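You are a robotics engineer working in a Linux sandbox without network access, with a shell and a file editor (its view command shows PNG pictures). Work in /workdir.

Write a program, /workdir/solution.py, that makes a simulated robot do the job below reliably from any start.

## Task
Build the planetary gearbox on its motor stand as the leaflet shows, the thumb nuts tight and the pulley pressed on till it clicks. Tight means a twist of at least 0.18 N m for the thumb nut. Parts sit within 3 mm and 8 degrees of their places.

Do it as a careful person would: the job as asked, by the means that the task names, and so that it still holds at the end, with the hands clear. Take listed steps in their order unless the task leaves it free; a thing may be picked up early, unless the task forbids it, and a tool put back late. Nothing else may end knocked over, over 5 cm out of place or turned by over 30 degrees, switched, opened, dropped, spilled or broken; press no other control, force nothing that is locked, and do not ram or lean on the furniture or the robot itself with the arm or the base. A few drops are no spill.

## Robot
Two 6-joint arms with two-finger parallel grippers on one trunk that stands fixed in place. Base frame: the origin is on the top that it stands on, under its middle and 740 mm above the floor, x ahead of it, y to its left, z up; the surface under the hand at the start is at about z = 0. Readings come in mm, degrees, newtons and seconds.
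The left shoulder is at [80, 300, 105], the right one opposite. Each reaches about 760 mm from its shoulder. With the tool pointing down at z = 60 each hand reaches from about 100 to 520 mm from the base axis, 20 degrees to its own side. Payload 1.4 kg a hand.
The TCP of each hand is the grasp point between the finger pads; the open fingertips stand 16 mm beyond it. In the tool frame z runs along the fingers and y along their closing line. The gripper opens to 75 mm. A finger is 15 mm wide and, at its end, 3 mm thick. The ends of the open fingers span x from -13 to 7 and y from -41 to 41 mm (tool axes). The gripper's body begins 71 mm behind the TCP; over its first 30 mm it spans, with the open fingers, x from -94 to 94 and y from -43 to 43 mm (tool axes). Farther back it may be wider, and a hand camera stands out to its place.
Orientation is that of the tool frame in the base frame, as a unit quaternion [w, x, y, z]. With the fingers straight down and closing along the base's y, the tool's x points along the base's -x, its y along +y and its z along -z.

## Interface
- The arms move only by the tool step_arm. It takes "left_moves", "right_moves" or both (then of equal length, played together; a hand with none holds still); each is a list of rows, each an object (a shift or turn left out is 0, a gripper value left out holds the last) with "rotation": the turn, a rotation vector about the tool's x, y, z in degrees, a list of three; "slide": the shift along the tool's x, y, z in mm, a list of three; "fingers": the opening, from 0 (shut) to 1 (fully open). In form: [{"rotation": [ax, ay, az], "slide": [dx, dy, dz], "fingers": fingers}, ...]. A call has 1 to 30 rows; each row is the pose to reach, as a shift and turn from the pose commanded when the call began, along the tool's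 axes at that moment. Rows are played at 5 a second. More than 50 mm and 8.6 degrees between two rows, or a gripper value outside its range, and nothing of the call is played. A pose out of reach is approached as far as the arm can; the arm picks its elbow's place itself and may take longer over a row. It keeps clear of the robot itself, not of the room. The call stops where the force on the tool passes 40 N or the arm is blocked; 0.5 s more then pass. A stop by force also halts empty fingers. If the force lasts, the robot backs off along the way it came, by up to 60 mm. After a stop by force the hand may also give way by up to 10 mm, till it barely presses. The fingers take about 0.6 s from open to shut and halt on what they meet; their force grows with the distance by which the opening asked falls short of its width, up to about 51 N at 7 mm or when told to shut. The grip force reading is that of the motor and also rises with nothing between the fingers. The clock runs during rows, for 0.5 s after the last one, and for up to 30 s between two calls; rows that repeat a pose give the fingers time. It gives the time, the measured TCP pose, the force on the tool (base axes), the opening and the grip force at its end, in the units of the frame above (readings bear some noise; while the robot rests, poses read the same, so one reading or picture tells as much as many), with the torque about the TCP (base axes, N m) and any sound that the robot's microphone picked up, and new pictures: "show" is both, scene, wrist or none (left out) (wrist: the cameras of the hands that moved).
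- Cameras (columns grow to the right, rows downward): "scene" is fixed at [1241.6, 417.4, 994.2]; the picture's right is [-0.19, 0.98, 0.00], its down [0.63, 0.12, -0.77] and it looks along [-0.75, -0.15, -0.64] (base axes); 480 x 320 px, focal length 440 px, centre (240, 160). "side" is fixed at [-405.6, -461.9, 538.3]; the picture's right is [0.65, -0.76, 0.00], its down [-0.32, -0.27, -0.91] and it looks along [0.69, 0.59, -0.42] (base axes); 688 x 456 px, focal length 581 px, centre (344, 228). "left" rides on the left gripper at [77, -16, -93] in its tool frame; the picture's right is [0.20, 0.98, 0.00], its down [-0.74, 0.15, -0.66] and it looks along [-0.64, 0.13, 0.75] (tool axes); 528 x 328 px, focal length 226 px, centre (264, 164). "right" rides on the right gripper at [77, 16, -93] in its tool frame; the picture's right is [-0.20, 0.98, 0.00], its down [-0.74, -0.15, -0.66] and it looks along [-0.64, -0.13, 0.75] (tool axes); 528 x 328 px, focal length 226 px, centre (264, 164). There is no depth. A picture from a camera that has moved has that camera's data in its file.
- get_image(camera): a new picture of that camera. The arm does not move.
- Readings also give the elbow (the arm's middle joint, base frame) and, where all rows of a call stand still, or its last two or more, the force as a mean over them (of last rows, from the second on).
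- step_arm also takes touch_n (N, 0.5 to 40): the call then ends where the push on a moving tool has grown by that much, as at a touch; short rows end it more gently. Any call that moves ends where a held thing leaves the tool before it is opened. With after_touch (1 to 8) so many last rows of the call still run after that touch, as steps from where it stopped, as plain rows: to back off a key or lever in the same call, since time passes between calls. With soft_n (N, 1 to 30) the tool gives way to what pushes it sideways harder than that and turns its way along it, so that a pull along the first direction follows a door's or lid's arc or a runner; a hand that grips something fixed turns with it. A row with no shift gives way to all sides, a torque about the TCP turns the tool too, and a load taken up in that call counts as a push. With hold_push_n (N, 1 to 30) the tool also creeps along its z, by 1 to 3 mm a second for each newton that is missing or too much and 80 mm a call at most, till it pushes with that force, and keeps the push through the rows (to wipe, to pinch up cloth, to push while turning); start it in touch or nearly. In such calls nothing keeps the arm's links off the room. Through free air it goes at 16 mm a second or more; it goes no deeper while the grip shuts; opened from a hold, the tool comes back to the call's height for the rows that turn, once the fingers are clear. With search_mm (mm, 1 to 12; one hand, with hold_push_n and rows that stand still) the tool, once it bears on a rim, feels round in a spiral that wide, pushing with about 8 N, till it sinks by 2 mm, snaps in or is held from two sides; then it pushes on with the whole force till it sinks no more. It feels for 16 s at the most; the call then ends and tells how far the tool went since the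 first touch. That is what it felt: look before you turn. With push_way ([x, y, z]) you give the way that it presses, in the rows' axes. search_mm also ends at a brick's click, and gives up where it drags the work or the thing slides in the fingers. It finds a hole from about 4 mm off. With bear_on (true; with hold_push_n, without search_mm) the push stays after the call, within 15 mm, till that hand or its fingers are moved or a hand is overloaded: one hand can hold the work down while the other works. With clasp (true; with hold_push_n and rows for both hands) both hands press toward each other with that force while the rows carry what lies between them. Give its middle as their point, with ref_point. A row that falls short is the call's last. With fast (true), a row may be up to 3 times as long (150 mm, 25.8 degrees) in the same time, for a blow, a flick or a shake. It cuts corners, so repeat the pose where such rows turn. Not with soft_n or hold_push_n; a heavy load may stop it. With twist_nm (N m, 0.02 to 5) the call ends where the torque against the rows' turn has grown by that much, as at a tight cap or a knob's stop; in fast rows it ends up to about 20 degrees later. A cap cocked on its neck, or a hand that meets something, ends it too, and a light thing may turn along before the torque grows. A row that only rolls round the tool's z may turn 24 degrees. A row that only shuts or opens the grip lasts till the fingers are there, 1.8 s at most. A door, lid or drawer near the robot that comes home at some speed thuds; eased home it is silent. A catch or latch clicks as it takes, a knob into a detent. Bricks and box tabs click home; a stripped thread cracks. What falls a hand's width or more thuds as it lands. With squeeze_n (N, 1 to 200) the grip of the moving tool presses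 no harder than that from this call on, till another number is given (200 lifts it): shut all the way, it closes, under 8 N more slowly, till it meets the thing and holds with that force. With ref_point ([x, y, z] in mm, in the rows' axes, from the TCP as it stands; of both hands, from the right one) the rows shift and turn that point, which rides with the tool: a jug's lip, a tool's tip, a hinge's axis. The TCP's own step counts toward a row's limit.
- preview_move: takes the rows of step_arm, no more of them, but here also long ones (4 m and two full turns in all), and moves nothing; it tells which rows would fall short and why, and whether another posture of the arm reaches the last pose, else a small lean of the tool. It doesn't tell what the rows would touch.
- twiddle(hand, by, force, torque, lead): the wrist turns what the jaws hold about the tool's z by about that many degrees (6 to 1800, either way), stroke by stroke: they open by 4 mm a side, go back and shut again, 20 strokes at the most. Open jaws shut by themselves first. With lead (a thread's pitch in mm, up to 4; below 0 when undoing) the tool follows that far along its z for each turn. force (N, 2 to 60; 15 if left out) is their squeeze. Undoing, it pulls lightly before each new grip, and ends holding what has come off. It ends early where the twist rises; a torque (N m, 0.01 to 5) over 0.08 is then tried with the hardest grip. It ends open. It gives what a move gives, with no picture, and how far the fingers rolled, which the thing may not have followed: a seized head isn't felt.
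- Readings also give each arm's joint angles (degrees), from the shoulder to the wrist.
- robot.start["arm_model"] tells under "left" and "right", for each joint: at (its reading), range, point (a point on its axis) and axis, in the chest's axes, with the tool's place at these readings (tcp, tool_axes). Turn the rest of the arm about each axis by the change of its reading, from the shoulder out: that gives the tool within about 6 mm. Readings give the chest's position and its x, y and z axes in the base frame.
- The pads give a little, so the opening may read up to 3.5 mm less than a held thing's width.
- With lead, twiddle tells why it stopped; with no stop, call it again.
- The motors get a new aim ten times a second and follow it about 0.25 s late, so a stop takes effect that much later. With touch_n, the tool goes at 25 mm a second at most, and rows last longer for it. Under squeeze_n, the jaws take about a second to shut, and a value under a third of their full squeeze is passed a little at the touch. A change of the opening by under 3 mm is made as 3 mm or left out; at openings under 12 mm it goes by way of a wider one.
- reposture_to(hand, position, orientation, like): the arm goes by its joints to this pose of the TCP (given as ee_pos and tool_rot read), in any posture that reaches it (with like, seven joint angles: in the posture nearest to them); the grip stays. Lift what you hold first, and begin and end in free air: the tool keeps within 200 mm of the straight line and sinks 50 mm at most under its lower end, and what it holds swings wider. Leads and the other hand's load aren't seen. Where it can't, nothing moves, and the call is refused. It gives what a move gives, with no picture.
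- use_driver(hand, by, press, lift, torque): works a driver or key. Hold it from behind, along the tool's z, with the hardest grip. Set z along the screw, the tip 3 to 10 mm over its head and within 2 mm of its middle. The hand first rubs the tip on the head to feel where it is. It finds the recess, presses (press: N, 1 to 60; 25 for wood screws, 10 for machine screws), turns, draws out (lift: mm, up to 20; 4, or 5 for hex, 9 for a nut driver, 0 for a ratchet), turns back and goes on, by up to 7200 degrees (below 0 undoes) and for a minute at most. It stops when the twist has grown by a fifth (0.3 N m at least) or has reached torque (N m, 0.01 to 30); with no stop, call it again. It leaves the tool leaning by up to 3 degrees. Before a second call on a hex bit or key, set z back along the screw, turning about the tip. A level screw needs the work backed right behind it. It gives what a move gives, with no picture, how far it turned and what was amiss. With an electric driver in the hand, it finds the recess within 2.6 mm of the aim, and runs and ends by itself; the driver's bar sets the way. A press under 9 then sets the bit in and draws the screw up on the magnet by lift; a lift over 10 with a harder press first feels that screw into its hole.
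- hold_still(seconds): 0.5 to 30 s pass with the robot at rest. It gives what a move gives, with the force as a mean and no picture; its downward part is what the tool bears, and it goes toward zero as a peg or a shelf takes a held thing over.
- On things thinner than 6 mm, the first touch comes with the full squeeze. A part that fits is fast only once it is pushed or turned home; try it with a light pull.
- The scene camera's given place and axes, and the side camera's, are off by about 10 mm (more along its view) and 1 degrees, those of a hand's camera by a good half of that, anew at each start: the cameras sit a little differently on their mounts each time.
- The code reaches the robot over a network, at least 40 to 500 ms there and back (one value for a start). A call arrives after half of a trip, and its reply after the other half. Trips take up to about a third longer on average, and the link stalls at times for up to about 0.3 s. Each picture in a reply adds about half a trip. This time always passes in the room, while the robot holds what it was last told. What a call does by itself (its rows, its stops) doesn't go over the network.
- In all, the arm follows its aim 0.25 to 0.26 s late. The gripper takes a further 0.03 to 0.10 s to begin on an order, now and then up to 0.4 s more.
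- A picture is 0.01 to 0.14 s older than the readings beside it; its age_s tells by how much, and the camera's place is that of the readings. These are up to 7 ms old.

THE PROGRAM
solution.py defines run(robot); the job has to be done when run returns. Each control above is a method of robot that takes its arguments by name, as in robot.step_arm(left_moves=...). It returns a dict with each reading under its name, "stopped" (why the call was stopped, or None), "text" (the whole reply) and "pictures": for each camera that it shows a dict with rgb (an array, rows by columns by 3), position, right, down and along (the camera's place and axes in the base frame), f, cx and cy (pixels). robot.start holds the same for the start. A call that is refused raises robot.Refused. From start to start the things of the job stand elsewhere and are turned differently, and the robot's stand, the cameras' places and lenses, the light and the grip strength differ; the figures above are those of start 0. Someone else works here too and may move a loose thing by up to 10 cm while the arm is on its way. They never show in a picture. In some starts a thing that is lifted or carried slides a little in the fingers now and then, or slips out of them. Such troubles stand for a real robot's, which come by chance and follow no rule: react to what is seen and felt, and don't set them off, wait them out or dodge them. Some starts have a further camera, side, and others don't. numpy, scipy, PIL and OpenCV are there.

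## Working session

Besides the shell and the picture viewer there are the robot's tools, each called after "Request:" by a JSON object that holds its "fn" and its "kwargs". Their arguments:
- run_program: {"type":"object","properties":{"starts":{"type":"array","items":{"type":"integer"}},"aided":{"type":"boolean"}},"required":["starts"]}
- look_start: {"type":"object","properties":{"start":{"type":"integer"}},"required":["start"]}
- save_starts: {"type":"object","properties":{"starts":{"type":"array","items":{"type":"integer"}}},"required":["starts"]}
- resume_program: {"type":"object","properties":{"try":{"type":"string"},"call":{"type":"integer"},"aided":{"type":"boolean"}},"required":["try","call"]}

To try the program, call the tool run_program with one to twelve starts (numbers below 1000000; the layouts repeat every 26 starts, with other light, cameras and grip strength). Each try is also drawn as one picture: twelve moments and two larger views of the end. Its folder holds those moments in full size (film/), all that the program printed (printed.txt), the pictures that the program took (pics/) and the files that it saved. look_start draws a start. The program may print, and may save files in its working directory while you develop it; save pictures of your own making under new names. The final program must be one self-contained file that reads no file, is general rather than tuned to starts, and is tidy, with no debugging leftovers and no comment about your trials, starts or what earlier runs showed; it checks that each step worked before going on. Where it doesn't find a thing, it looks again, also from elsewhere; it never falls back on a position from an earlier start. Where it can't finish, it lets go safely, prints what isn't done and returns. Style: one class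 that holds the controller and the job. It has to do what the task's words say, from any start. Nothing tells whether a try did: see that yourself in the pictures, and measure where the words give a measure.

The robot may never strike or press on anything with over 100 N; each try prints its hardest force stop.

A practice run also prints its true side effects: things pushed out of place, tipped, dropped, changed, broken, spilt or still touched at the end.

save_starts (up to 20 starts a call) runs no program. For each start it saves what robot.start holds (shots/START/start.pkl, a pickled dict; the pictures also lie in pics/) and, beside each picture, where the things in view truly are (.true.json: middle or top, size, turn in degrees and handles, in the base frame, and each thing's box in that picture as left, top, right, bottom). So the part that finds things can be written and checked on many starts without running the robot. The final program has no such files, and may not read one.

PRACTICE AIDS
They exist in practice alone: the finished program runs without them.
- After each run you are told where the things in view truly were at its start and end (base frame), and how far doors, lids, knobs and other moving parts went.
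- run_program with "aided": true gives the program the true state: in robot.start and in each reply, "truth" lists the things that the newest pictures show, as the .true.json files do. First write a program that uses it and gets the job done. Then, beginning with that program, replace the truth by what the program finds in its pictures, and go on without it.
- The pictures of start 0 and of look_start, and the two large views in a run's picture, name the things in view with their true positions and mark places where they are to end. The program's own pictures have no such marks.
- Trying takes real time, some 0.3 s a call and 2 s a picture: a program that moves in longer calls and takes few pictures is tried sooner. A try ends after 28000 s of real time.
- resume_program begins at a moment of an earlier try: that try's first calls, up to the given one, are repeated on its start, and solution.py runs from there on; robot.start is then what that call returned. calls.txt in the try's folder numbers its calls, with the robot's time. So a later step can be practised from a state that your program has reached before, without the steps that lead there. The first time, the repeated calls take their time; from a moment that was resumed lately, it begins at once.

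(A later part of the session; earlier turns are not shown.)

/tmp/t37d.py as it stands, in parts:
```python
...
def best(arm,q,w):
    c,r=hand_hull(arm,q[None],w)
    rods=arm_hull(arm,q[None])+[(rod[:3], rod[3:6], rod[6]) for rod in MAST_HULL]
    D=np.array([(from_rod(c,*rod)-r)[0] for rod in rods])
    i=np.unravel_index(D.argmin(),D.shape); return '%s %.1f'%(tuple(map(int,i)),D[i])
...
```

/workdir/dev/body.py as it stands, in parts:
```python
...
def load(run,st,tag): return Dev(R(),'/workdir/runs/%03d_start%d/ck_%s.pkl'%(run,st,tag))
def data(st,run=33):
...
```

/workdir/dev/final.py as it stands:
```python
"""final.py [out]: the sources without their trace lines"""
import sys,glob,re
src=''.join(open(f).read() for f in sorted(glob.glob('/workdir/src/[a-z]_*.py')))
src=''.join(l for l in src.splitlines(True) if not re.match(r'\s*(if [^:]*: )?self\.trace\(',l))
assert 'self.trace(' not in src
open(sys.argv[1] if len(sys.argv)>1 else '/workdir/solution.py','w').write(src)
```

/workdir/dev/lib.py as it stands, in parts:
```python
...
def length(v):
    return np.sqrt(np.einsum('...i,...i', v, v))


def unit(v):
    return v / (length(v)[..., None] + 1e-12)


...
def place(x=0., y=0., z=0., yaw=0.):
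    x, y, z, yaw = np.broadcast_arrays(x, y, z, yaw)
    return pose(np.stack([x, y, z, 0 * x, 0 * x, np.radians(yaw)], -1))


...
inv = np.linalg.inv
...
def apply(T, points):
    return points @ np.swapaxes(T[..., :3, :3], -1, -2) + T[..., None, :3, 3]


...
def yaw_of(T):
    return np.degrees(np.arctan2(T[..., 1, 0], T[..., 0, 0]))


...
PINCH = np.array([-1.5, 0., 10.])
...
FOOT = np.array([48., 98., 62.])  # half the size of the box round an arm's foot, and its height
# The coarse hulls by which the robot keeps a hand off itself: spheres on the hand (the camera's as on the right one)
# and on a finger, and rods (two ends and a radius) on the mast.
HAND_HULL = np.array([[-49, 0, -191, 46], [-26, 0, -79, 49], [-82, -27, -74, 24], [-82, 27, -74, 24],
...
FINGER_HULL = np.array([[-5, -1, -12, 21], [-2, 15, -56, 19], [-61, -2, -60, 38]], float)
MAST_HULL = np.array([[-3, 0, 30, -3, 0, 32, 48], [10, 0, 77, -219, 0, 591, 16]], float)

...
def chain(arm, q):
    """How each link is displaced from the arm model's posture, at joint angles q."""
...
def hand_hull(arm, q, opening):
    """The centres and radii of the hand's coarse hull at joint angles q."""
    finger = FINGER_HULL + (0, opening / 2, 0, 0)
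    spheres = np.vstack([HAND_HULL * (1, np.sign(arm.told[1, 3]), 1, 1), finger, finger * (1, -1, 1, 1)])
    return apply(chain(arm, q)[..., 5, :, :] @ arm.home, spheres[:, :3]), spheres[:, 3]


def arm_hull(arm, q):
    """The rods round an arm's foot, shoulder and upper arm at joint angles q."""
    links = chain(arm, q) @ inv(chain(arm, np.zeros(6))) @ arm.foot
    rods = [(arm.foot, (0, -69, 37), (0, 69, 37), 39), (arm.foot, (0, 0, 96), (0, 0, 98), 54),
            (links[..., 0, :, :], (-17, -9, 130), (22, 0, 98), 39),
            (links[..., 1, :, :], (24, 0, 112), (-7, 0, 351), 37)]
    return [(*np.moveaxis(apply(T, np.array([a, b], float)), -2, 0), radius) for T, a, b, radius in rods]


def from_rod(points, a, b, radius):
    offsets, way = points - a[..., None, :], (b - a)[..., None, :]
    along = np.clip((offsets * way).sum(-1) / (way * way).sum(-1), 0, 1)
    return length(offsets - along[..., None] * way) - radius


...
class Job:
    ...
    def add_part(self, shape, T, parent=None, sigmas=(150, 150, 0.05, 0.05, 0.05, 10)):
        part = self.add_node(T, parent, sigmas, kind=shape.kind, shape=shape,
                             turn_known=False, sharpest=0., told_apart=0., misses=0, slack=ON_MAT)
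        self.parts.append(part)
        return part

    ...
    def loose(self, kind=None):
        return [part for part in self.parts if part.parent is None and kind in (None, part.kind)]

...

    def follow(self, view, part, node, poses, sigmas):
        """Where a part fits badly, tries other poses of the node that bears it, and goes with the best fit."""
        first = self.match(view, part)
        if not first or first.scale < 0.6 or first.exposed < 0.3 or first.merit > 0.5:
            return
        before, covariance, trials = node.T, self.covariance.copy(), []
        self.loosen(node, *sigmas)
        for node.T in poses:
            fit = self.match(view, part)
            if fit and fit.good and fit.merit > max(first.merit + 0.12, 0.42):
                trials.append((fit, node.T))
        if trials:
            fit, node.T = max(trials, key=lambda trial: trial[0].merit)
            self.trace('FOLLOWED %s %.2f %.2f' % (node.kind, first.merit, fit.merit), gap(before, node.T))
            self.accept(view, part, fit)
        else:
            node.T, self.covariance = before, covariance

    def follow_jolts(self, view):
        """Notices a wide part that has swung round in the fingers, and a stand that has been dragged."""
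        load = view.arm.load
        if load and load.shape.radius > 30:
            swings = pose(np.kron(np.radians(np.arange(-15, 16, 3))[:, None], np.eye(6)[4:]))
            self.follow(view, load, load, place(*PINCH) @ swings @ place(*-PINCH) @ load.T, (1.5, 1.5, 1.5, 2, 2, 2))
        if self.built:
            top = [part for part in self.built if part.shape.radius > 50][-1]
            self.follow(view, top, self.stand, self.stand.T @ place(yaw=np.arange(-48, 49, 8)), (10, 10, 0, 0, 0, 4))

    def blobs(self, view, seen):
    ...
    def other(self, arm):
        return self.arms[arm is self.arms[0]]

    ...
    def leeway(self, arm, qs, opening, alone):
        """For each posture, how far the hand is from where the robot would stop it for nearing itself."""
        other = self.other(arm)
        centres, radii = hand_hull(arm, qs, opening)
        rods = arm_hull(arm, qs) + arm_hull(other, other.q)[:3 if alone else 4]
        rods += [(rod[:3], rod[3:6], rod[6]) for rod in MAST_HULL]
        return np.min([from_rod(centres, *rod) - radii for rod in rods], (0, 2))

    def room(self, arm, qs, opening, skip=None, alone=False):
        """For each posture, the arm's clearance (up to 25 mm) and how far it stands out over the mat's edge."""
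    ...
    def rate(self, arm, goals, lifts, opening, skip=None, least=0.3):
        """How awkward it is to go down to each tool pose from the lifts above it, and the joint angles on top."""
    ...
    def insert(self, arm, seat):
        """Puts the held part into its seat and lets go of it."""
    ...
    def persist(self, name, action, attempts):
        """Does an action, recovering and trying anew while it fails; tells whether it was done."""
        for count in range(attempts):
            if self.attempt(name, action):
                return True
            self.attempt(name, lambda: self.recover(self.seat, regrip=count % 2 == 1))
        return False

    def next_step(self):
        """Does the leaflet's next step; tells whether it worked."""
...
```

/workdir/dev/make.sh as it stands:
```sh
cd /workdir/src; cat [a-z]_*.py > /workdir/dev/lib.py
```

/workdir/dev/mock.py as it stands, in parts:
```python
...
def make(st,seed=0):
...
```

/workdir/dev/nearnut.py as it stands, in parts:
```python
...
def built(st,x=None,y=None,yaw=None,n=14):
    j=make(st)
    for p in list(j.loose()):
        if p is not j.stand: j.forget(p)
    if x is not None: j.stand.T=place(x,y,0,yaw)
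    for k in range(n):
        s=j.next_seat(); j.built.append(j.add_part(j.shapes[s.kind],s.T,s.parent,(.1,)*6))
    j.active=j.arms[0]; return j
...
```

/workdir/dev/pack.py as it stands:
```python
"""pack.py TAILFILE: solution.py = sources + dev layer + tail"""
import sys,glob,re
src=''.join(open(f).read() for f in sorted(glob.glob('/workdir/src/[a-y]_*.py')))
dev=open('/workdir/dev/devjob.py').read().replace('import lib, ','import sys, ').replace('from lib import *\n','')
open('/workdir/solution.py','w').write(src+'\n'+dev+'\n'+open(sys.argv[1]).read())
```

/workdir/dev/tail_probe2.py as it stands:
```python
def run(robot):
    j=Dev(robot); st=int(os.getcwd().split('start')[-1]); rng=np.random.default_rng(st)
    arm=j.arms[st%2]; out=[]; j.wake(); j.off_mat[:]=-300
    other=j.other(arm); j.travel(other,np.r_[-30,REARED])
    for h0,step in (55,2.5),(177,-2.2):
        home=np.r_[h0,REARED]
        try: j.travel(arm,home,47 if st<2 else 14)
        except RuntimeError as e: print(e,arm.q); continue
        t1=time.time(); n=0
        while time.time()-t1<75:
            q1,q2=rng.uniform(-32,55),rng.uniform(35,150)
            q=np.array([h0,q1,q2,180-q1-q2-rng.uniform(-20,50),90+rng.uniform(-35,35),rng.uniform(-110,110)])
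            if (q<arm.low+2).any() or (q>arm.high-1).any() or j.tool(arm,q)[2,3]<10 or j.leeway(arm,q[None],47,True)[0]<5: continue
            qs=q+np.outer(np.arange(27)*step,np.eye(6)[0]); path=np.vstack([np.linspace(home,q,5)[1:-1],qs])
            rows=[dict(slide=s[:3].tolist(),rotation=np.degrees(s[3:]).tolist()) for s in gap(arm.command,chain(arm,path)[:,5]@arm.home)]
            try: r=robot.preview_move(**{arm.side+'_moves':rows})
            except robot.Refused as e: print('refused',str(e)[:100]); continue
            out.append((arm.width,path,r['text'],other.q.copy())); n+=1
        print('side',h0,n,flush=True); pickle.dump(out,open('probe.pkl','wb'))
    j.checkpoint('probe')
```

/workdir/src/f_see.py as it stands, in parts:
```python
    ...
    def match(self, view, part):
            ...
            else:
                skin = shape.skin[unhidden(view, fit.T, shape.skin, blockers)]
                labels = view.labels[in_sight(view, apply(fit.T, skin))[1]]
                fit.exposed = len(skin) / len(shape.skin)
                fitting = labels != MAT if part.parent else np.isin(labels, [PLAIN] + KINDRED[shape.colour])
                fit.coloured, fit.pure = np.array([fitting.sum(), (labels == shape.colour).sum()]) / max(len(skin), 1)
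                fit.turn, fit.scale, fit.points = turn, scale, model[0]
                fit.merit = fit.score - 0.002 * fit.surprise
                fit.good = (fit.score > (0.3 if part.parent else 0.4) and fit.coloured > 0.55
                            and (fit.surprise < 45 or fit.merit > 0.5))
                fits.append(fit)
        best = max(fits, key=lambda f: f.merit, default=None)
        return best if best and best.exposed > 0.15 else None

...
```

```bash
cd /workdir; cat > dev/body2.py <<'EOF'
import sys; sys.path.insert(0,'/workdir/dev')
from body import *
from scipy.optimize import minimize
D=[]
for st in 0,3:
    j,arm,free,pairs=data(st,50); D.append((j,arm,free,pairs))
    lb=j.leeway(arm,pairs[:,7:],47,False); rb=j.room(arm,pairs[:,7:],47,alone=True)[0]; lf=j.leeway(arm,free[:,1:],47,False)
    print(st,len(free),len(pairs),'leeway blocked',np.percentile(lb,[0,25,50,75,90,100]),'room blocked',np.percentile(rb,[0,25,50,75,90,100]),'free',np.percentile(lf,[0,.1,1,5]))
    Z=chain(arm,np.zeros(6)); print(apply(inv(arm.foot)@Z[2],arm.pivots[2:4]),apply(inv(arm.foot)@Z[3],arm.pivots[4:5]),apply(inv(arm.foot)@Z[4],arm.pivots[5:6]))
    rod=MAST_HULL[1]; q=pairs[lb>3]; out=[]
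    for a,b in zip(q[:,1:7],q[:,7:]):
        r=[]
        for x in a,b:
            L=chain(arm,x); P=apply(L[2],np.linspace(arm.pivots[2],arm.pivots[3],21)); d=from_rod(P,rod[:3],rod[3:6],rod[6]); r.append(d.min())
        out.append((d.argmin(),*r,P[d.argmin(),2]))
    out=np.array(sorted(out)); print(out[::3].round().T)
EOF
python3 dev/body2.py
```

```text
0 5317 221 leeway blocked [-20.61  -5.56  -0.57   6.21  14.24  43.38] room blocked [-57.48 -31.94 -24.53 -18.5  -12.08  -2.83] free [-10.74  -6.21   0.94  10.72]
[[ 20.     0.02 369.08]
 [-39.92   0.03 614.03]] [[-79.4    0.03 687.98]] [[-39.95 -35.33 687.93]]
[[  3.  10.  13.  14.  17.  18.  19.  20.  20.  20.  20.  20.  20.  20.  20.  20.  20.  20.  20.  20.  20.  20.  20.  20.  20.  20.]
 [168.  68. 190.  80.  56.  84.  75.  72.  77.  96. 112. 117. 130. 138. 157. 164. 179. 190. 197. 201. 208. 209. 211. 218. 230. 238.]
 [158.  55. 180.  68.  43.  71.  61.  59.  65.  88. 104. 110. 123. 130. 151. 159. 170. 186. 195. 195. 203. 201. 202. 210. 224. 232.]
 [277. 293. 433. 291. 258. 432. 340. 335. 379. 284. 500. 359. 234. 533. 396. 312. 346. 499. 421. 457. 267. 503. 475. 407. 460. 488.]]
3 4596 174 leeway blocked [-30.03 -12.2   -4.34   1.7    7.74  47.43] room blocked [-52.81 -30.33 -24.2  -19.08 -14.12  -4.69] free [-19.42 -13.9   -5.27   7.03]
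[[ 19.98   0.01 369.03]
 [-40.03   0.04 614.  ]] [[-79.57  -0.04 688.  ]] [[-40.1   35.28 687.93]]
[[ 11.  14.  16.  18.  19.  20.  20.  20.  20.  20.  20.  20.]
 [ 43.  72.  47.  62.  70.  80. 103. 114. 148. 163. 195. 226.]
 [ 30.  59.  34.  49.  57.  67.  95. 109. 141. 156. 189. 223.]
 [294. 335. 302. 342. 263. 353. 365. 304. 508. 500. 497. 487.]]
```

```bash
cd /workdir; sed -i 's/for h0,step in (55,2.5),(177,-2.2):/for h0,step in (169,-2.2),:/; s/q1,q2=rng.uniform(-32,55),rng.uniform(35,150)/q1,q2=rng.uniform(-20,58),rng.uniform(35,130)/' dev/tail_probe2.py; python3 dev/pack.py dev/tail_probe2.py
```

```text
(no output)
```

Request:
{"fn": "run_program", "kwargs": {"starts": [0,1], "aided": true}}

```text
start 0: the program ran to its end; ended at 92 s after 429 calls; force stops 0; side effects: none; picture: runs/051_start0/film.png
truly, at the start (base frame, mm): gearbox motor stand middle [256.0, 202.0, 61.0], turned 69.0 degrees; planet carrier middle [101.0, 621.0, 12.0], turned 119.0 degrees; sun gear middle [295.0, -263.0, 7.0], turned 133.0 degrees; planet gear middle [190.0, -99.0, 7.0], turned -130.0 degrees; planet gear middle [288.0, 81.0, 7.0], turned -3.0 degrees; planet gear middle [339.0, -35.0, 7.0], turned -12.0 degrees; ring gear middle [330.0, 415.0, 12.0], turned -86.0 degrees; geared carrier plate middle [30.0, 448.0, 12.0], turned 177.0 degrees; planet carrier middle [327.0, 621.0, 12.0], turned -120.0 degrees; planet gear middle [312.0, -169.0, 7.0], turned 52.0 degrees; planet gear middle [190.0, 72.0, 7.0], turned -56.0 degrees; planet gear middle [428.0, -135.0, 7.0], turned 46.0 degrees; ring gear middle [192.0, 378.0, 12.0], turned -88.0 degrees; output plate middle [176.0, 501.0, 18.0], turned -160.0 degrees; gearbox cover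 middle [430.0, 125.0, 7.0], turned -17.0 degrees; ball bearing middle [422.0, 7.0, 5.0], turned -82.0 degrees
truly, at the end (base frame, mm): gearbox motor stand middle [256.0, 202.0, 61.0], turned 69.0 degrees; planet carrier middle [101.0, 621.0, 12.0], turned 119.0 degrees; sun gear middle [295.0, -263.0, 7.0], turned 133.0 degrees; planet gear middle [190.0, -99.0, 7.0], turned -130.0 degrees; planet gear middle [288.0, 81.0, 7.0], turned -3.0 degrees; planet gear middle [339.0, -35.0, 7.0], turned -12.0 degrees; ring gear middle [330.0, 415.0, 12.0], turned -86.0 degrees; geared carrier plate middle [30.0, 448.0, 12.0], turned 177.0 degrees; planet carrier middle [327.0, 621.0, 12.0], turned -120.0 degrees; planet gear middle [312.0, -169.0, 7.0], turned 52.0 degrees; planet gear middle [190.0, 72.0, 7.0], turned -56.0 degrees; planet gear middle [428.0, -135.0, 7.0], turned 46.0 degrees; ring gear middle [192.0, 378.0, 12.0], turned -88.0 degrees; output plate middle [176.0, 501.0, 18.0], turned -160.0 degrees; gearbox cover middle [430.0, 125.0, 7.0], turned -17.0 degrees; ball bearing middle [422.0, 7.0, 5.0], turned -82.0 degrees
side 169 419
== probe call 10 t=26 real 12 cpu 7

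start 1: the program ran to its end; ended at 78 s after 467 calls; force stops 0; side effects: none; picture: runs/051_start1/film.png
truly, at the start (base frame, mm): gearbox motor stand middle [331.0, 153.0, 61.0], turned 114.0 degrees; planet carrier middle [253.0, 536.0, 12.0], turned 26.0 degrees; sun gear middle [206.0, 160.0, 7.0], turned 91.0 degrees; planet gear middle [135.0, -35.0, 7.0], turned -115.0 degrees; planet gear middle [149.0, -220.0, 7.0], turned -5.0 degrees; planet gear middle [449.0, -128.0, 7.0], turned 22.0 degrees; ring gear middle [473.0, 332.0, 12.0], turned -104.0 degrees; geared carrier plate middle [418.0, 656.0, 12.0], turned -168.0 degrees; planet carrier middle [386.0, 472.0, 12.0], turned 170.0 degrees; planet gear middle [325.0, 299.0, 7.0], turned -119.0 degrees; planet gear middle [121.0, 42.0, 7.0], turned -85.0 degrees; planet gear middle [494.0, -19.0, 7.0], turned -109.0 degrees; ring gear middle [257.0, 397.0, 12.0], turned -179.0 degrees; output plate middle [244.0, 664.0, 18.0], turned 148.0 degrees; gearbox cover middle [385.0, -25.0, 7.0], turned -87.0 degrees; ball bearing middle [49.0, -90.0, 5.0], turned -70.0 degrees
truly, at the end (base frame, mm): gearbox motor stand middle [331.0, 153.0, 61.0], turned 114.0 degrees; planet carrier middle [253.0, 536.0, 12.0], turned 26.0 degrees; sun gear middle [206.0, 160.0, 7.0], turned 91.0 degrees; planet gear middle [135.0, -35.0, 7.0], turned -115.0 degrees; planet gear middle [149.0, -220.0, 7.0], turned -5.0 degrees; planet gear middle [449.0, -128.0, 7.0], turned 22.0 degrees; ring gear middle [473.0, 332.0, 12.0], turned -104.0 degrees; geared carrier plate middle [418.0, 656.0, 12.0], turned -168.0 degrees; planet carrier middle [386.0, 472.0, 12.0], turned 170.0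 degrees; planet gear middle [325.0, 299.0, 7.0], turned -119.0 degrees; planet gear middle [121.0, 42.0, 7.0], turned -85.0 degrees; planet gear middle [494.0, -19.0, 7.0], turned -109.0 degrees; ring gear middle [257.0, 397.0, 12.0], turned -179.0 degrees; output plate middle [244.0, 664.0, 18.0], turned 148.0 degrees; gearbox cover middle [385.0, -25.0, 7.0], turned -87.0 degrees; ball bearing middle [49.0, -90.0, 5.0], turned -70.0 degrees
side 169 457
== probe call 10 t=25 real 12 cpu 7
```

```bash
cd /workdir; cat > dev/body2.py <<'EOF'
import sys; sys.path.insert(0,'/workdir/dev')
from body import *
for st in 0,1:
    j,arm,free,pairs=data(st,51); j.parts=[]
    lb=j.leeway(arm,pairs[:,7:],47,False); rb=j.room(arm,pairs[:,7:],47,alone=True)[0]; lf=j.leeway(arm,free[:,1:],47,False)
    print(st,len(free),len(pairs),'leeway blocked',np.percentile(lb,[0,25,50,75,90,100]),'room blocked',np.percentile(rb,[0,25,50,75,90,100]),'free',np.percentile(lf,[0,.1,1,5]))
    rod=MAST_HULL[1]; q=pairs[lb>3]; out=[]
    for a,b,rr,l in zip(q[:,1:7],q[:,7:],rb[lb>3],lb[lb>3]):
        r=[]
        for x in a,b:
            L=chain(arm,x); P=apply(L[2],np.linspace(arm.pivots[2],arm.pivots[3],21)); d=from_rod(P,rod[:3],rod[3:6],rod[6]); r.append(d.min())
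        W=from_rod(apply(L[3],arm.pivots[4:5]),rod[:3],rod[3:6],rod[6])[0]
        out.append((d.argmin(),*r,P[d.argmin(),2],W,l,rr))
    out=np.array(sorted(out)); print(out[::len(out)//36+1].round().astype(int).T)
EOF
python3 dev/body2.py
```

```text
0 7713 404 leeway blocked [-45.66 -11.32   4.2   42.4   83.68 163.89] room blocked [-50.66 -22.99 -16.28  -5.57   0.75  25.  ] free [-32.64 -20.43  -7.06   9.26]
[[  6   7   8   8   9  10  10  11  11  12  12  12  13  13  14  15  15  16  16  17  17  17  18  18  19  19  20  20  20  20  20  20  20  20]
 [ 83  69  64  70  50  30  39  33  42  33  38  44  40  45  47  43  57  50  57  51  54  61  51  54  42  48  41  60  80  92 104 110 127 135]
 [ 71  57  52  58  39  18  27  21  31  20  26  32  27  33  34  30  45  38  45  39  42  50  38  43  29  35  29  59  79  82 101 108 126 136]
 [250 258 273 254 279 301 311 294 267 332 315 263 349 331 366 378 293 314 294 276 269 245 313 266 424 403 347 275 319 480 511 458 469 417]
 [249 238 218 230 201 167 170 177 185 155 175 176 155 160 137 132 145 134 133 116  93 122 109  98  99  98  69  37  49  80  24  39  58  69]
 [164 159 129 149 111  52  83  88 100  63  91  94  66  78  56  50  59  58  52  38  16  38  34  13  18  19  13  18  34   5   4  14  35  30]
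 [ 25  22  13 -18  -4 -23 -13 -23 -17 -19 -15 -15  -9  -5   1   0   3  -4   0  -7  -4   1  -2  -2   1   5 -11 -24 -14 -23 -17 -18  -7  -5]]
1 8384 445 leeway blocked [-34.42 -11.73   4.29  43.1   86.87 177.57] room blocked [-41.41 -26.24 -20.25 -10.28  -3.61  25.  ] free [-28.07 -20.25  -6.87  10.19]
[[  6   8   8   9   9  10  11  11  11  12  12  13  14  14  14  15  15  16  17  17  18  18  18  19  19  20  20  20  20  20  20  20  20]
 [ 83  48  71  50  65  35  30  37  46  34  37  38  40  48  54  51  61  58  48  54  42  46  54  41  49  39  45  69  90  99 103 117 130]
 [ 72  36  60  38  53  24  18  25  35  22  25  26  27  36  42  39  51  46  35  41  29  33  42  29  37  26  34  69  90  97 103 116 122]
 [248 284 252 281 270 288 302 318 255 326 319 281 348 362 303 351 218 329 362 383 428 368 268 307 319 433 264 316 299 371 332 337 313]
 [250 188 228 185 209 170 169 175 188 165 170 157 149 149 155 144 131 121 112 119 105 111 108  74  88  88  69  42  60  27  61  48 105]
 [159  98 142  93 119  21  62  92 108  78  84  55  68  67  85  72  50  44  36  49  23  39  27   5   3   5   5  26  46  14  30  11   3]
 [-20  -9 -24  -9   3 -25 -32 -22 -19 -22 -21 -19 -11  -3  -4  -3 -24  -1  -6   0  -6  -8  -6 -18 -18  -5 -20 -19  -1 -29  -1 -14 -27]]
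```

```bash
cd /workdir; grep -h "held up" runs/04[56]*/printed.txt | sort | uniq -c; cat > dev/body3.py <<'EOF'
import sys; sys.path.insert(0,'/workdir/dev')
from body import *
from scipy.optimize import minimize
rng=np.random.default_rng(0); H,L2,OWN,Y,RUN=[],[],[],[],[]
for run,st in (33,0),(33,1),(33,2),(33,5),(50,0),(50,3),(51,0),(51,1):
    j,arm,free,pairs=data(st,run); free=free[rng.random(len(free))<(0.02 if run==33 else 0.15)]
    for rows,lab in (free,2),(pairs[:,:7],1),(pairs[:,[0,7,8,9,10,11,12]],-1):
        for op in np.unique(rows[:,0].round()):
            q=rows[rows[:,0].round()==op,1:]; c,rad=hand_hull(arm,q,op); o=j.other(arm)
            own=np.min([from_rod(c,*rod)-rad for rod in arm_hull(arm,q)+arm_hull(o,o.q)+[(MAST_HULL[0,:3],MAST_HULL[0,3:6],48)]],(0,2))
            k=own>4; H.append(c[k]); L2.append((chain(arm,q)@inv(chain(arm,np.zeros(6)))@arm.foot)[k,2]); Y.append(np.full(k.sum(),lab)); RUN.append(np.full(k.sum(),run))
H,L2,Y,RUN=map(np.concatenate,(H,L2,Y,RUN))
def dist(p):
    a,b,r=np.array([p[0],0,77.]),np.array([p[1],0,640.]),p[2]
    hand=(from_rod(H,a,b,r)-rad).min(1)
    fore=from_rod(apply(L2,np.linspace([p[3],0,p[4]],[p[5],0,p[6]],9)),a,b,r).min(1)-p[7]
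    return hand,fore
def loss(p):
    f=np.minimum(*dist(p)); y=np.sign(Y); return np.sqrt(1+np.logaddexp(0,-y*f/1.5)).sum()
p=np.array([0,-180,22,10,380,-40,614,40.])
for _ in range(2): p=minimize(loss,p,method='Powell',options=dict(xtol=0.05,ftol=1e-5,maxfev=700)).x
print(p.round(1)); h,f=dist(p); old=dist(np.r_[10,10-229*563/514,16,p[3:]])[0]; d=np.minimum(h,f)
for run in 33,50,51:
    for name,v in ('old',old),('new',d): print(run,name,'blocked',np.percentile(v[(RUN==run)&(Y<0)],[50,90,95,99,100]),'free',np.percentile(v[(RUN==run)&(Y==1)],[0,1,5,10]))
EOF
time python3 dev/body3.py
```

```text
      2 Step 1 (carrier): the left arm was held up: out of reach.
      1 Step 11 (planet): the right arm was held up: stopped in row 18 (right hand): the held thing left the tool; the commanded pose is now the measured one.
      2 Step 19 (pulley): the left arm was held up: out of reach.
      2 Step 5 (planet): the right arm was held up: out of reach.
      1 Step 8 (carrier): the left arm was held up: stopped in row 6 (left hand): the held thing left the tool; the commanded pose is now the measured one.
      1 Step 8 (carrier): the left arm was held up: stopped in row 8 (left hand): the held thing left the tool; the commanded pose is now the measured one.
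      1 Step 8 (carrier): the right arm was held up: out of reach.
      2 Step 9 (planet): the right arm was held up: out of reach.
[   6.7 -197.6   13.9  131.9  303.9  -48.8  575.4   54.8]
33 old blocked [ -1.58  38.39  80.1  252.49 362.7 ] free [-23.59  -6.98  -1.67   2.61]
33 new blocked [ -1.5   22.03  43.05 167.77 212.69] free [-20.4   -4.05  -0.45   2.89]
50 old blocked [  0.05  18.04  31.43  48.63 171.14] free [-7.66 -5.96 -1.76  0.45]
50 new blocked [-5.21  6.28 14.79 37.37 85.45] free [-26.17 -20.29  -7.47  -3.41]
51 old blocked [  4.85  90.73 112.96 148.74 177.57] free [-32.64 -22.08 -15.28 -11.68]
51 new blocked [-4.35 17.77 24.02 39.86 53.82] free [-13.    -7.42  -3.3   -1.79]
real	0m27.804s
user	0m27.498s
sys	0m0.275s
```

```bash
cd /workdir; cat > dev/body4.py <<'EOF'
import sys; sys.path.insert(0,'/workdir/dev')
from body import *
rng=np.random.default_rng(0); H,L2,Y,RUN,SG=[],[],[],[],[]
for run,st in (33,0),(33,1),(50,0),(50,3),(51,0),(51,1):
    j,arm,free,pairs=data(st,run); free=free[rng.random(len(free))<(0.02 if run==33 else 0.1)]
    for rows,lab in (free,2),(pairs[:,:7],1),(pairs[:,[0,7,8,9,10,11,12]],-1):
        for op in np.unique(rows[:,0].round()):
            q=rows[rows[:,0].round()==op,1:]; c,rad=hand_hull(arm,q,op); o=j.other(arm)
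            own=np.min([from_rod(c,*rod)-rad for rod in arm_hull(arm,q)+arm_hull(o,o.q)+[(MAST_HULL[0,:3],MAST_HULL[0,3:6],48)]],(0,2))
            k=own>8; H.append(c[k]); L2.append((chain(arm,q)@inv(chain(arm,np.zeros(6)))@arm.foot)[k]); Y.append(np.full(k.sum(),lab)); RUN.append(np.full(k.sum(),run)); SG.append(np.full(k.sum(),1-2*(st%2)))
H,L2,Y,RUN,SG=map(np.concatenate,(H,L2,Y,RUN,SG))
M=np.array([[20,0,369,42],[-25,0,430,35],[-40,0,480,35],[-40,0,530,35],[-40,0,575,35],[-40,0,615,35],[-80,0,688,40],[-60,0,650,35]],float); B=[2,2,2,2,2,2,3,3]
C=np.array([10,0,77,-200,0,640,18.])
def model(i):
    x=np.concatenate([(L2[i][:,B,:3,:3]@M[:,:3,None])[...,0]+L2[i][:,B,:3,3],H[i]],1); a,b=C[:3],C[3:6]
    t=np.clip((x-a)@(b-a)/((b-a)@(b-a)),0,1); v=x-a-t[...,None]*(b-a)
    return length(v)-C[6]-np.r_[M[:,3],rad],unit(v),t
mM,vM,mC,vC=0*M,0*M,0*C,0*C; N=4000
for it in range(N):
    i=rng.choice(len(Y),600); d,n,t=model(i); tau=4*(1-it/N)+0.7
    w=np.exp(-(d-d.min(1,keepdims=True))/tau); w/=w.sum(1,keepdims=True); f=d.min(1); y=np.sign(Y[i])
    g=-y/(1+np.exp(np.clip(y*f/1.5,-30,30)))/(1+np.maximum(-y*f,0)/20); w=w*g[:,None]
    gC=np.r_[-(w[...,None]*n*(1-t[...,None])).sum((0,1)),-(w[...,None]*n*t[...,None]).sum((0,1)),-w.sum()]*(1,0,0,1,0,0,1); k=len(M)
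    gM=np.c_[(w[:,:k,None]*np.einsum('nkab,nka->nkb',L2[i][:,B,:3,:3],n[:,:k])).sum(0),-w[:,:k].sum(0)]
    for P,G,m,v in (M,gM,mM,vM),(C,gC,mC,vC):
        m+=0.1*(G-m); v+=0.01*(G*G-v); P-=0.6*(1-it/(N+100))*m/(np.sqrt(v/(1-0.99**(it+1)))+0.05)
d=model(np.arange(len(Y)))[0]; f=d.min(1); print(M.round(),C.round(1),np.bincount(d[Y<0].argmin(1)))
for run in 33,50,51: print(run,'blocked',np.percentile(f[(RUN==run)&(Y<0)],[50,90,95,99,100]),'free',np.percentile(f[(RUN==run)&(Y==1)],[0,1,5,10]))
EOF
time python3 dev/body4.py
```

```text
Traceback (most recent call last):
  File "/workdir/dev/body4.py", line 20, in <module>
    i=rng.choice(len(Y),600); d,n,t=model(i); tau=4*(1-it/N)+0.7
                                    ~~~~~^^^
  File "/workdir/dev/body4.py", line 15, in model
    x=np.concatenate([(L2[i][:,B,:3,:3]@M[:,:3,None])[...,0]+L2[i][:,B,:3,3],H[i]],1); a,b=C[:3],C[3:6]
                      ~~~~~~~~~~~~~~~~~~~~~~~~~~~~~~~~~~~~~~^~~~~~~~~~~~~~~~
ValueError: operands could not be broadcast together with shapes (600,8,3) (8,600,3) 

real	0m14.056s
user	0m14.056s
sys	0m0.188s
```

```bash
cd /workdir; sed -i 's/L2\[i\]\[:,B,:3,3\]/L2[i][:,B][...,:3,3]/' dev/body4.py; time python3 dev/body4.py
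```

```text
[[  20.   -0.  369.   42.]
 [ -52.   -0.  392.   80.]
 [ -40.    1.  499.   40.]
 [ -57.   11.  555.   46.]
 [ -61.  -14.  555.   43.]
 [ -43.    0.  596.   52.]
 [-111.   -0.  690.   38.]
 [ -41.   -1.  651.   49.]] [   7.7    0.    77.  -196.5    0.   640.    12.1] [  0  63  92 102 118 160 157  83  80  32  35  46 105  21  33  23  45  42  24  64]
33 blocked [-2.96  2.21  5.21 11.36 23.12] free [-6.21 -3.87 -1.03 -0.02]
50 blocked [-4.87  4.56  7.2  15.92 34.92] free [-10.44  -7.71  -3.64  -1.38]
51 blocked [-5.12 -0.19  0.93  3.74 16.7 ] free [-10.67  -4.73  -0.51   0.44]
real	0m23.804s
user	0m23.809s
sys	0m0.168s
```

```bash
cd /workdir; python3 - <<'EOF'
def sub(p,a,b):
    s=open(p).read(); assert s.count(a)==1,(p,a); open(p,'w').write(s.replace(a,b))
c='/workdir/src/c_hand.py'; g='/workdir/src/g_move.py'; f='/workdir/src/f_see.py'
sub(c,"""# The coarse hulls by which the robot keeps a hand off itself: spheres on the hand (the camera's as on the right one)
# and on a finger, and rods (two ends and a radius) on the mast.""","""# The coarse hulls by which the robot keeps an arm off itself: spheres on the hand (the camera's as on the right one),
# on a finger and on the upright forearm, and rods (two ends and a radius) on the mast.""")
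sub(c,"MAST_HULL = np.array([[-3, 0, 30, -3, 0, 32, 48], [10, 0, 77, -219, 0, 591, 16]], float)",
"""FOREARM_HULL = np.array([[-52, 0, 392, 77], [-40, 0, 499, 38], [-59, 0, 555, 49], [-43, 0, 596, 49]], float)
MAST_HULL = np.array([[-3, 0, 30, -3, 0, 32, 48], [8, 0, 77, -200, 0, 640, 16]], float)""")
sub(c,'''def arm_hull(arm, q):
    """The rods round an arm's foot, shoulder and upper arm at joint angles q."""
    links = chain(arm, q) @ inv(chain(arm, np.zeros(6))) @ arm.foot
''','''def from_upright(arm, q):
    """Where joint angles q take the points of each link, given from the foot of the upright arm."""
    return chain(arm, q) @ inv(chain(arm, np.zeros(6))) @ arm.foot


def arm_hull(arm, q):
    """The rods round an arm's foot, shoulder and upper arm at joint angles q."""
    links = from_upright(arm, q)
''')
sub(g,'''how far the hand is from where''','''how far the arm is from where''')
sub(g,'''        return np.min([from_rod(centres, *rod) - radii for rod in rods], (0, 2))
''','''        forearm = from_rod(apply(from_upright(arm, qs)[:, 2], FOREARM_HULL[:, :3]), *rods[-1]) - FOREARM_HULL[:, 3]
        return np.hstack([forearm] + [from_rod(centres, *rod) - radii for rod in rods]).min(1)
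''')
sub(f,"def follow(self, view, part, node, poses, sigmas):","def follow(self, view, part, enough, node, poses, sigmas):")
sub(f,"first.merit > 0.5:\n","first.merit > enough:\n")
sub(f,'''"""Where a part fits badly, tries other poses of the node that bears it, and goes with the best fit."""''','''"""Where a part doesn't fit well enough, tries other poses of the node that bears it and takes the best."""''')
sub(f,'''            self.follow(view, load, load, place(*PINCH) @ swings @ place(*-PINCH) @ load.T, (1.5, 1.5, 1.5, 2, 2, 2))
''','''            poses = place(*PINCH) @ swings @ place(*-PINCH) @ load.T
            self.follow(view, load, 0.56, load, poses, (1.5, 1.5, 1.5, 2, 2, 2))
''')
sub(f,'''            self.follow(view, top, self.stand, self.stand.T @ place(yaw=np.arange(-48, 49, 8)), (10, 10, 0, 0, 0, 4))
''','''            poses = self.stand.T @ place(yaw=np.arange(-48, 49, 8))
            self.follow(view, top, 0.5, self.stand, poses, (10, 10, 0, 0, 0, 4))
''')
EOF
bash dev/make.sh; cat > dev/reach.py <<'EOF'
import sys; sys.path.insert(0,'/workdir/dev')
from mock import *
import lib
new=(lib.MAST_HULL.copy(),lib.FOREARM_HULL.copy())
for st in map(int,sys.argv[1:]):
    j=make(st); out=[]
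    for p in j.loose():
        if p.T[0,3]<120 and abs(p.T[1,3])<330 and p is not j.stand:
            r=[]
            for old in 1,0:
                lib.MAST_HULL[:],lib.FOREARM_HULL[:]=new
                if old: lib.MAST_HULL[1]=[10,0,77,-219,0,591,16]; lib.FOREARM_HULL[:,3]=-100
                r.append([min((j.rate(a,(p.T@h.T)[::5],(0,h.depth+20),h.opening,p)[0]).min() for h in p.shape.holds) for a in j.arms])
            r=np.minimum(r,99)
            if np.abs(r[0]-r[1]).max()>0.5: out.append('%s%s %s->%s'%(p.kind[:4],p.T[:2,3].round(),r[0].round(1),r[1].round(1)))
    print(st,out,flush=True)
EOF
python3 dev/body2.py | grep leeway; (python3 dev/reach.py $(seq 0 2 24) > /tmp/r0.txt &  python3 dev/reach.py $(seq 1 2 25) > /tmp/r1.txt; wait); cat /tmp/r0.txt /tmp/r1.txt
```

```text
0 7713 404 leeway blocked [-25.81  -9.57  -5.53  -1.56   4.52  51.77] room blocked [-34.32 -19.67 -15.28 -11.14  -6.67  -1.73] free [-14.05  -8.31  -0.02   8.48]
1 8384 445 leeway blocked [-27.05  -9.52  -5.51  -2.25   3.15  45.26] room blocked [-39.17 -25.22 -19.49 -12.6   -8.81  -1.22] free [-15.64  -7.44  -0.08   8.29]
0 []
2 []
4 []
6 []
8 []
10 []
12 []
14 []
16 []
18 []
20 []
22 []
24 []
1 []
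3 ['plan[-88. -72.] [21.9  0.4]->[99.   0.4]']
5 []
7 []
9 []
11 []
13 []
15 []
17 []
19 []
21 []
23 []
25 []
```

```bash
cd /workdir; python3 - <<'EOF'
import cv2,numpy as np
ims=[cv2.resize(cv2.imread('runs/049_start%d/look/%03d.jpg'%k),None,fx=0.7,fy=0.7,interpolation=cv2.INTER_AREA) for k in ((104,33),(104,34),(104,37),(112,16))]
cv2.imwrite('view/tip104.png',np.vstack([np.hstack(ims[i:i+2]) for i in (0,2)]))
EOF
```

```text
(no output)
```

View /workdir/view/tip104.png

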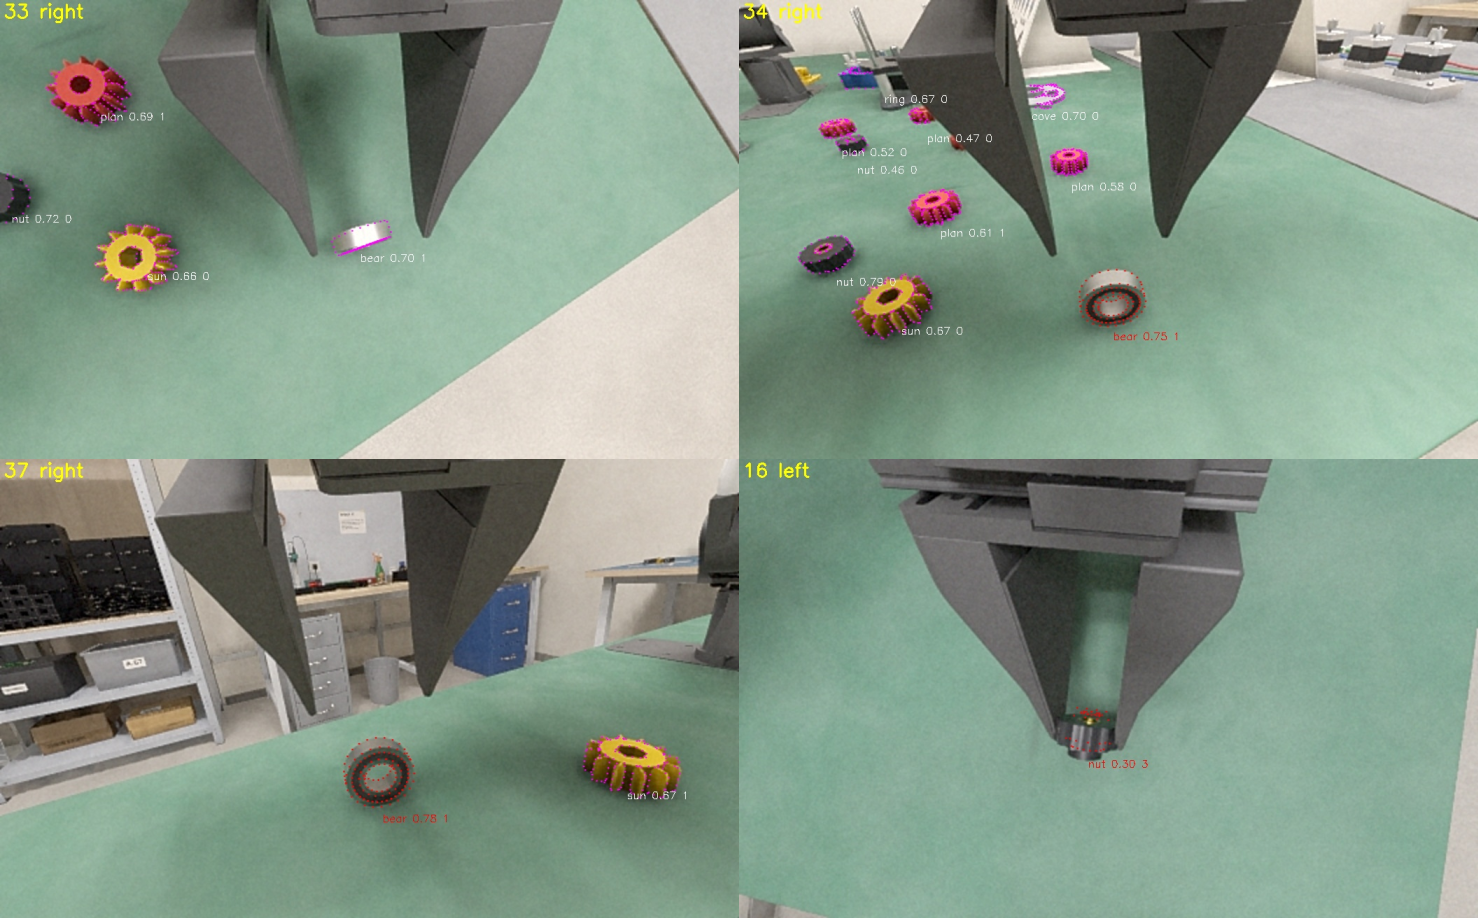

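```bash
cd /workdir; python3 - <<'EOF'
def sub(p,a,b):
    s=open(p).read(); assert s.count(a)==1,(p,a); open(p,'w').write(s.replace(a,b))
f='/workdir/src/f_see.py'
sub(f,'''                fit.good = (fit.score > (0.3 if part.parent else 0.4) and fit.coloured > 0.55
                            and (fit.surprise < 45 or fit.merit > 0.5))
''','''                fit.good = (fit.score > (0.3 if part.parent else 0.4) and (fit.surprise < 45 or fit.merit > 0.5)
                            and (fit.coloured > 0.55 or (fit.score > 0.62 and scale > 0.8 and not shape.upright)))
''')
EOF
bash dev/make.sh; cat > dev/mockroom.py <<'EOF'
import sys; sys.path.insert(0,'/workdir/dev')
from nearnut import *
for x,y,yaw in (216,294,165),(210,290,182):
    j=built(121,x,y,yaw); j.heading=yaw
    for p in (270,-88),(338,-65),(36,130): j.add_part(j.shapes['nut'],place(*p),None,(.1,)*6)
    shut=j.shut_on
    def f(plan): j.robot.grip=plan.hold.width-1; shut(plan)
    j.shut_on=f; j.trace=lambda tag,v=None: print('  ',tag) if tag.startswith(('turned','strokes')) else None
    print([j.next_step() for _ in range(3)],j.persist('sq',j.square_up,2),j.stand.T[:2,3],yaw_of(j.stand.T),flush=True)
EOF
(timeout 400 python3 dev/mockroom.py > /tmp/r0.txt 2>&1 & timeout 400 python3 dev/tipsee.py all > /tmp/r1.txt 2>&1; wait); cat /tmp/r0.txt; cut -c1-330 /tmp/r1.txt | tail -n +12 | awk 'NR%3==0'
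```

```text
   turned by -20
   strokes left tilt 10 span 120
   strokes left tilt 0 span 245
   strokes left tilt 10 span 220
   turned by 20
[True, True, True] True [216. 294.] 164.99998757070486
   turned by 20
   turned by 20
   strokes left tilt 10 span 130
   strokes left tilt 10 span 220
   strokes left tilt 10 span 165
   turned by -20
   turned by -20
[True, True, True] True [210. 290.] -177.9999826459684
6 3 right 0.5s [('output plate', 119, array([600., 436.]), 140, np.float64(0.42), 22, False), ('bearing', 89, array([679., 327.]), -88, np.float64(0.76), 28, False), ('nut', 180, array([384., -46.]), 0, np.float64(0.47), 46, False)]
11 5 right 3.2s [('output plate', 119, array([596., 433.]), 139, np.float64(0.42), 22, False), ('bearing', 89, array([674., 322.]), -89, np.float64(0.76), 28, False)]
271 8 left 1.2s [('bearing', 89, array([673., 322.]), -89, np.float64(0.76), 28, False)]
277 11 left 0.6s [('carrier', 104, array([493., 296.]), 82, np.float64(0.66), 142, True)]
283 14 left 1.7s [('carrier', 104, array([492., 295.]), 82, np.float64(0.66), 142, False), ('nut', 180, array([ 159., -229.]), 0, np.float64(0.63), 165, False)]
    #0 MISTAKEN nut  
297 19 left 1.2s [('carrier', 104, array([492., 296.]), 82, np.float64(0.69), 142, False)]
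302 21 right 1.4s [('carrier', 104, array([491., 297.]), 82, np.float64(0.68), 142, True)]
309 24 right 0.8s [('carrier', 104, array([492., 298.]), 82, np.float64(0.57), 142, True)]
314 26 left 1.1s [('carrier', 104, array([492., 297.]), 82, np.float64(0.7), 142, True)]
320 29 left 0.1s [('carrier', 104, array([493., 297.]), 81, np.float64(0.68), 142, False)]
326 32 left 0.5s [('carrier', 104, array([493., 297.]), 81, np.float64(0.66), 142, False)]
```

```bash
cd /workdir; python3 dev/final.py; awk 'length>120' solution.py | head; grep -n "trace(" solution.py; python3 - <<'EOF'
import ast,re,collections
s=open('/workdir/solution.py').read(); t=ast.parse(s)
words=collections.Counter(re.findall(r'\w+',s))
names=[n.name for n in ast.walk(t) if isinstance(n,ast.FunctionDef)]+[x.id for n in t.body if isinstance(n,ast.Assign) for x in ast.walk(n.targets[0]) if isinstance(x,ast.Name)]
print('unused',[n for n in names if words[n]<2])
for f in ast.walk(t):
    if isinstance(f,ast.FunctionDef):
        st={x.id for x in ast.walk(f) if isinstance(x,ast.Name) and isinstance(x.ctx,ast.Store)}|{a.arg for a in f.args.args}; ld={x.id for x in ast.walk(f) if isinstance(x,ast.Name) and isinstance(x.ctx,ast.Load)}
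        if st-ld-{'_'}: print(f.name,st-ld-{'_'})
EOF
wc -l solution.py; md5sum solution.py; cp -r src src_052; cp solution.py dev/final_052.py; (timeout 300 python3 dev/mock.py 8 > /tmp/r0.txt 2>&1 & timeout 300 python3 dev/mock.py 23 > /tmp/r1.txt 2>&1; wait); cat /tmp/r0.txt /tmp/r1.txt
```

```text
unused ['__init__']
links {'self'}
joints {'self'}
aimed {'self'}
first_guess {'self'}
steps_between {'self'}
2173 solution.py
131c75e06d039e207e77ba80ff05d10b  solution.py
== layout 8 built 19 sim 1383 calls 475 cpu 122 carr:r30 sun:l0(12) plan:l0 plan:r0 plan:r0 ring:r10 gear:l0 carr:l45*(17) carr:l0 plan:r0 plan:r-15 plan:r-36* plan:l0 ring:l10 outp:l20 cove:r0 nut:l0 left tilt 10 span 220 nut:r0 right tilt 10 span 220 nut:l10 left tilt 10 span 210 bear:r10 pull:l-15
Step 8 (carrier): the carrier was out of reach.
Traceback (most recent call last):
  File "/workdir/dev/lib.py", line 1710, in fetch
    self.look_for(seat.kind, lambda: len(self.loose(seat.kind)) > seat.spares, seat.near)
    ~~~~~~~~~~~~~^^^^^^^^^^^^^^^^^^^^^^^^^^^^^^^^^^^^^^^^^^^^^^^^^^^^^^^^^^^^^^^^^^^^^^^^
  File "/workdir/dev/lib.py", line 1489, in look_for
    raise LookupError('no %s was found' % name)
LookupError: no carrier was found
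== layout 23 built 7 sim 439 calls 150 cpu 42 carr:l38*(17) carr:l0 sun:l0 plan:l10 plan:l0 plan:l0 ring:r20 gear:l30
```

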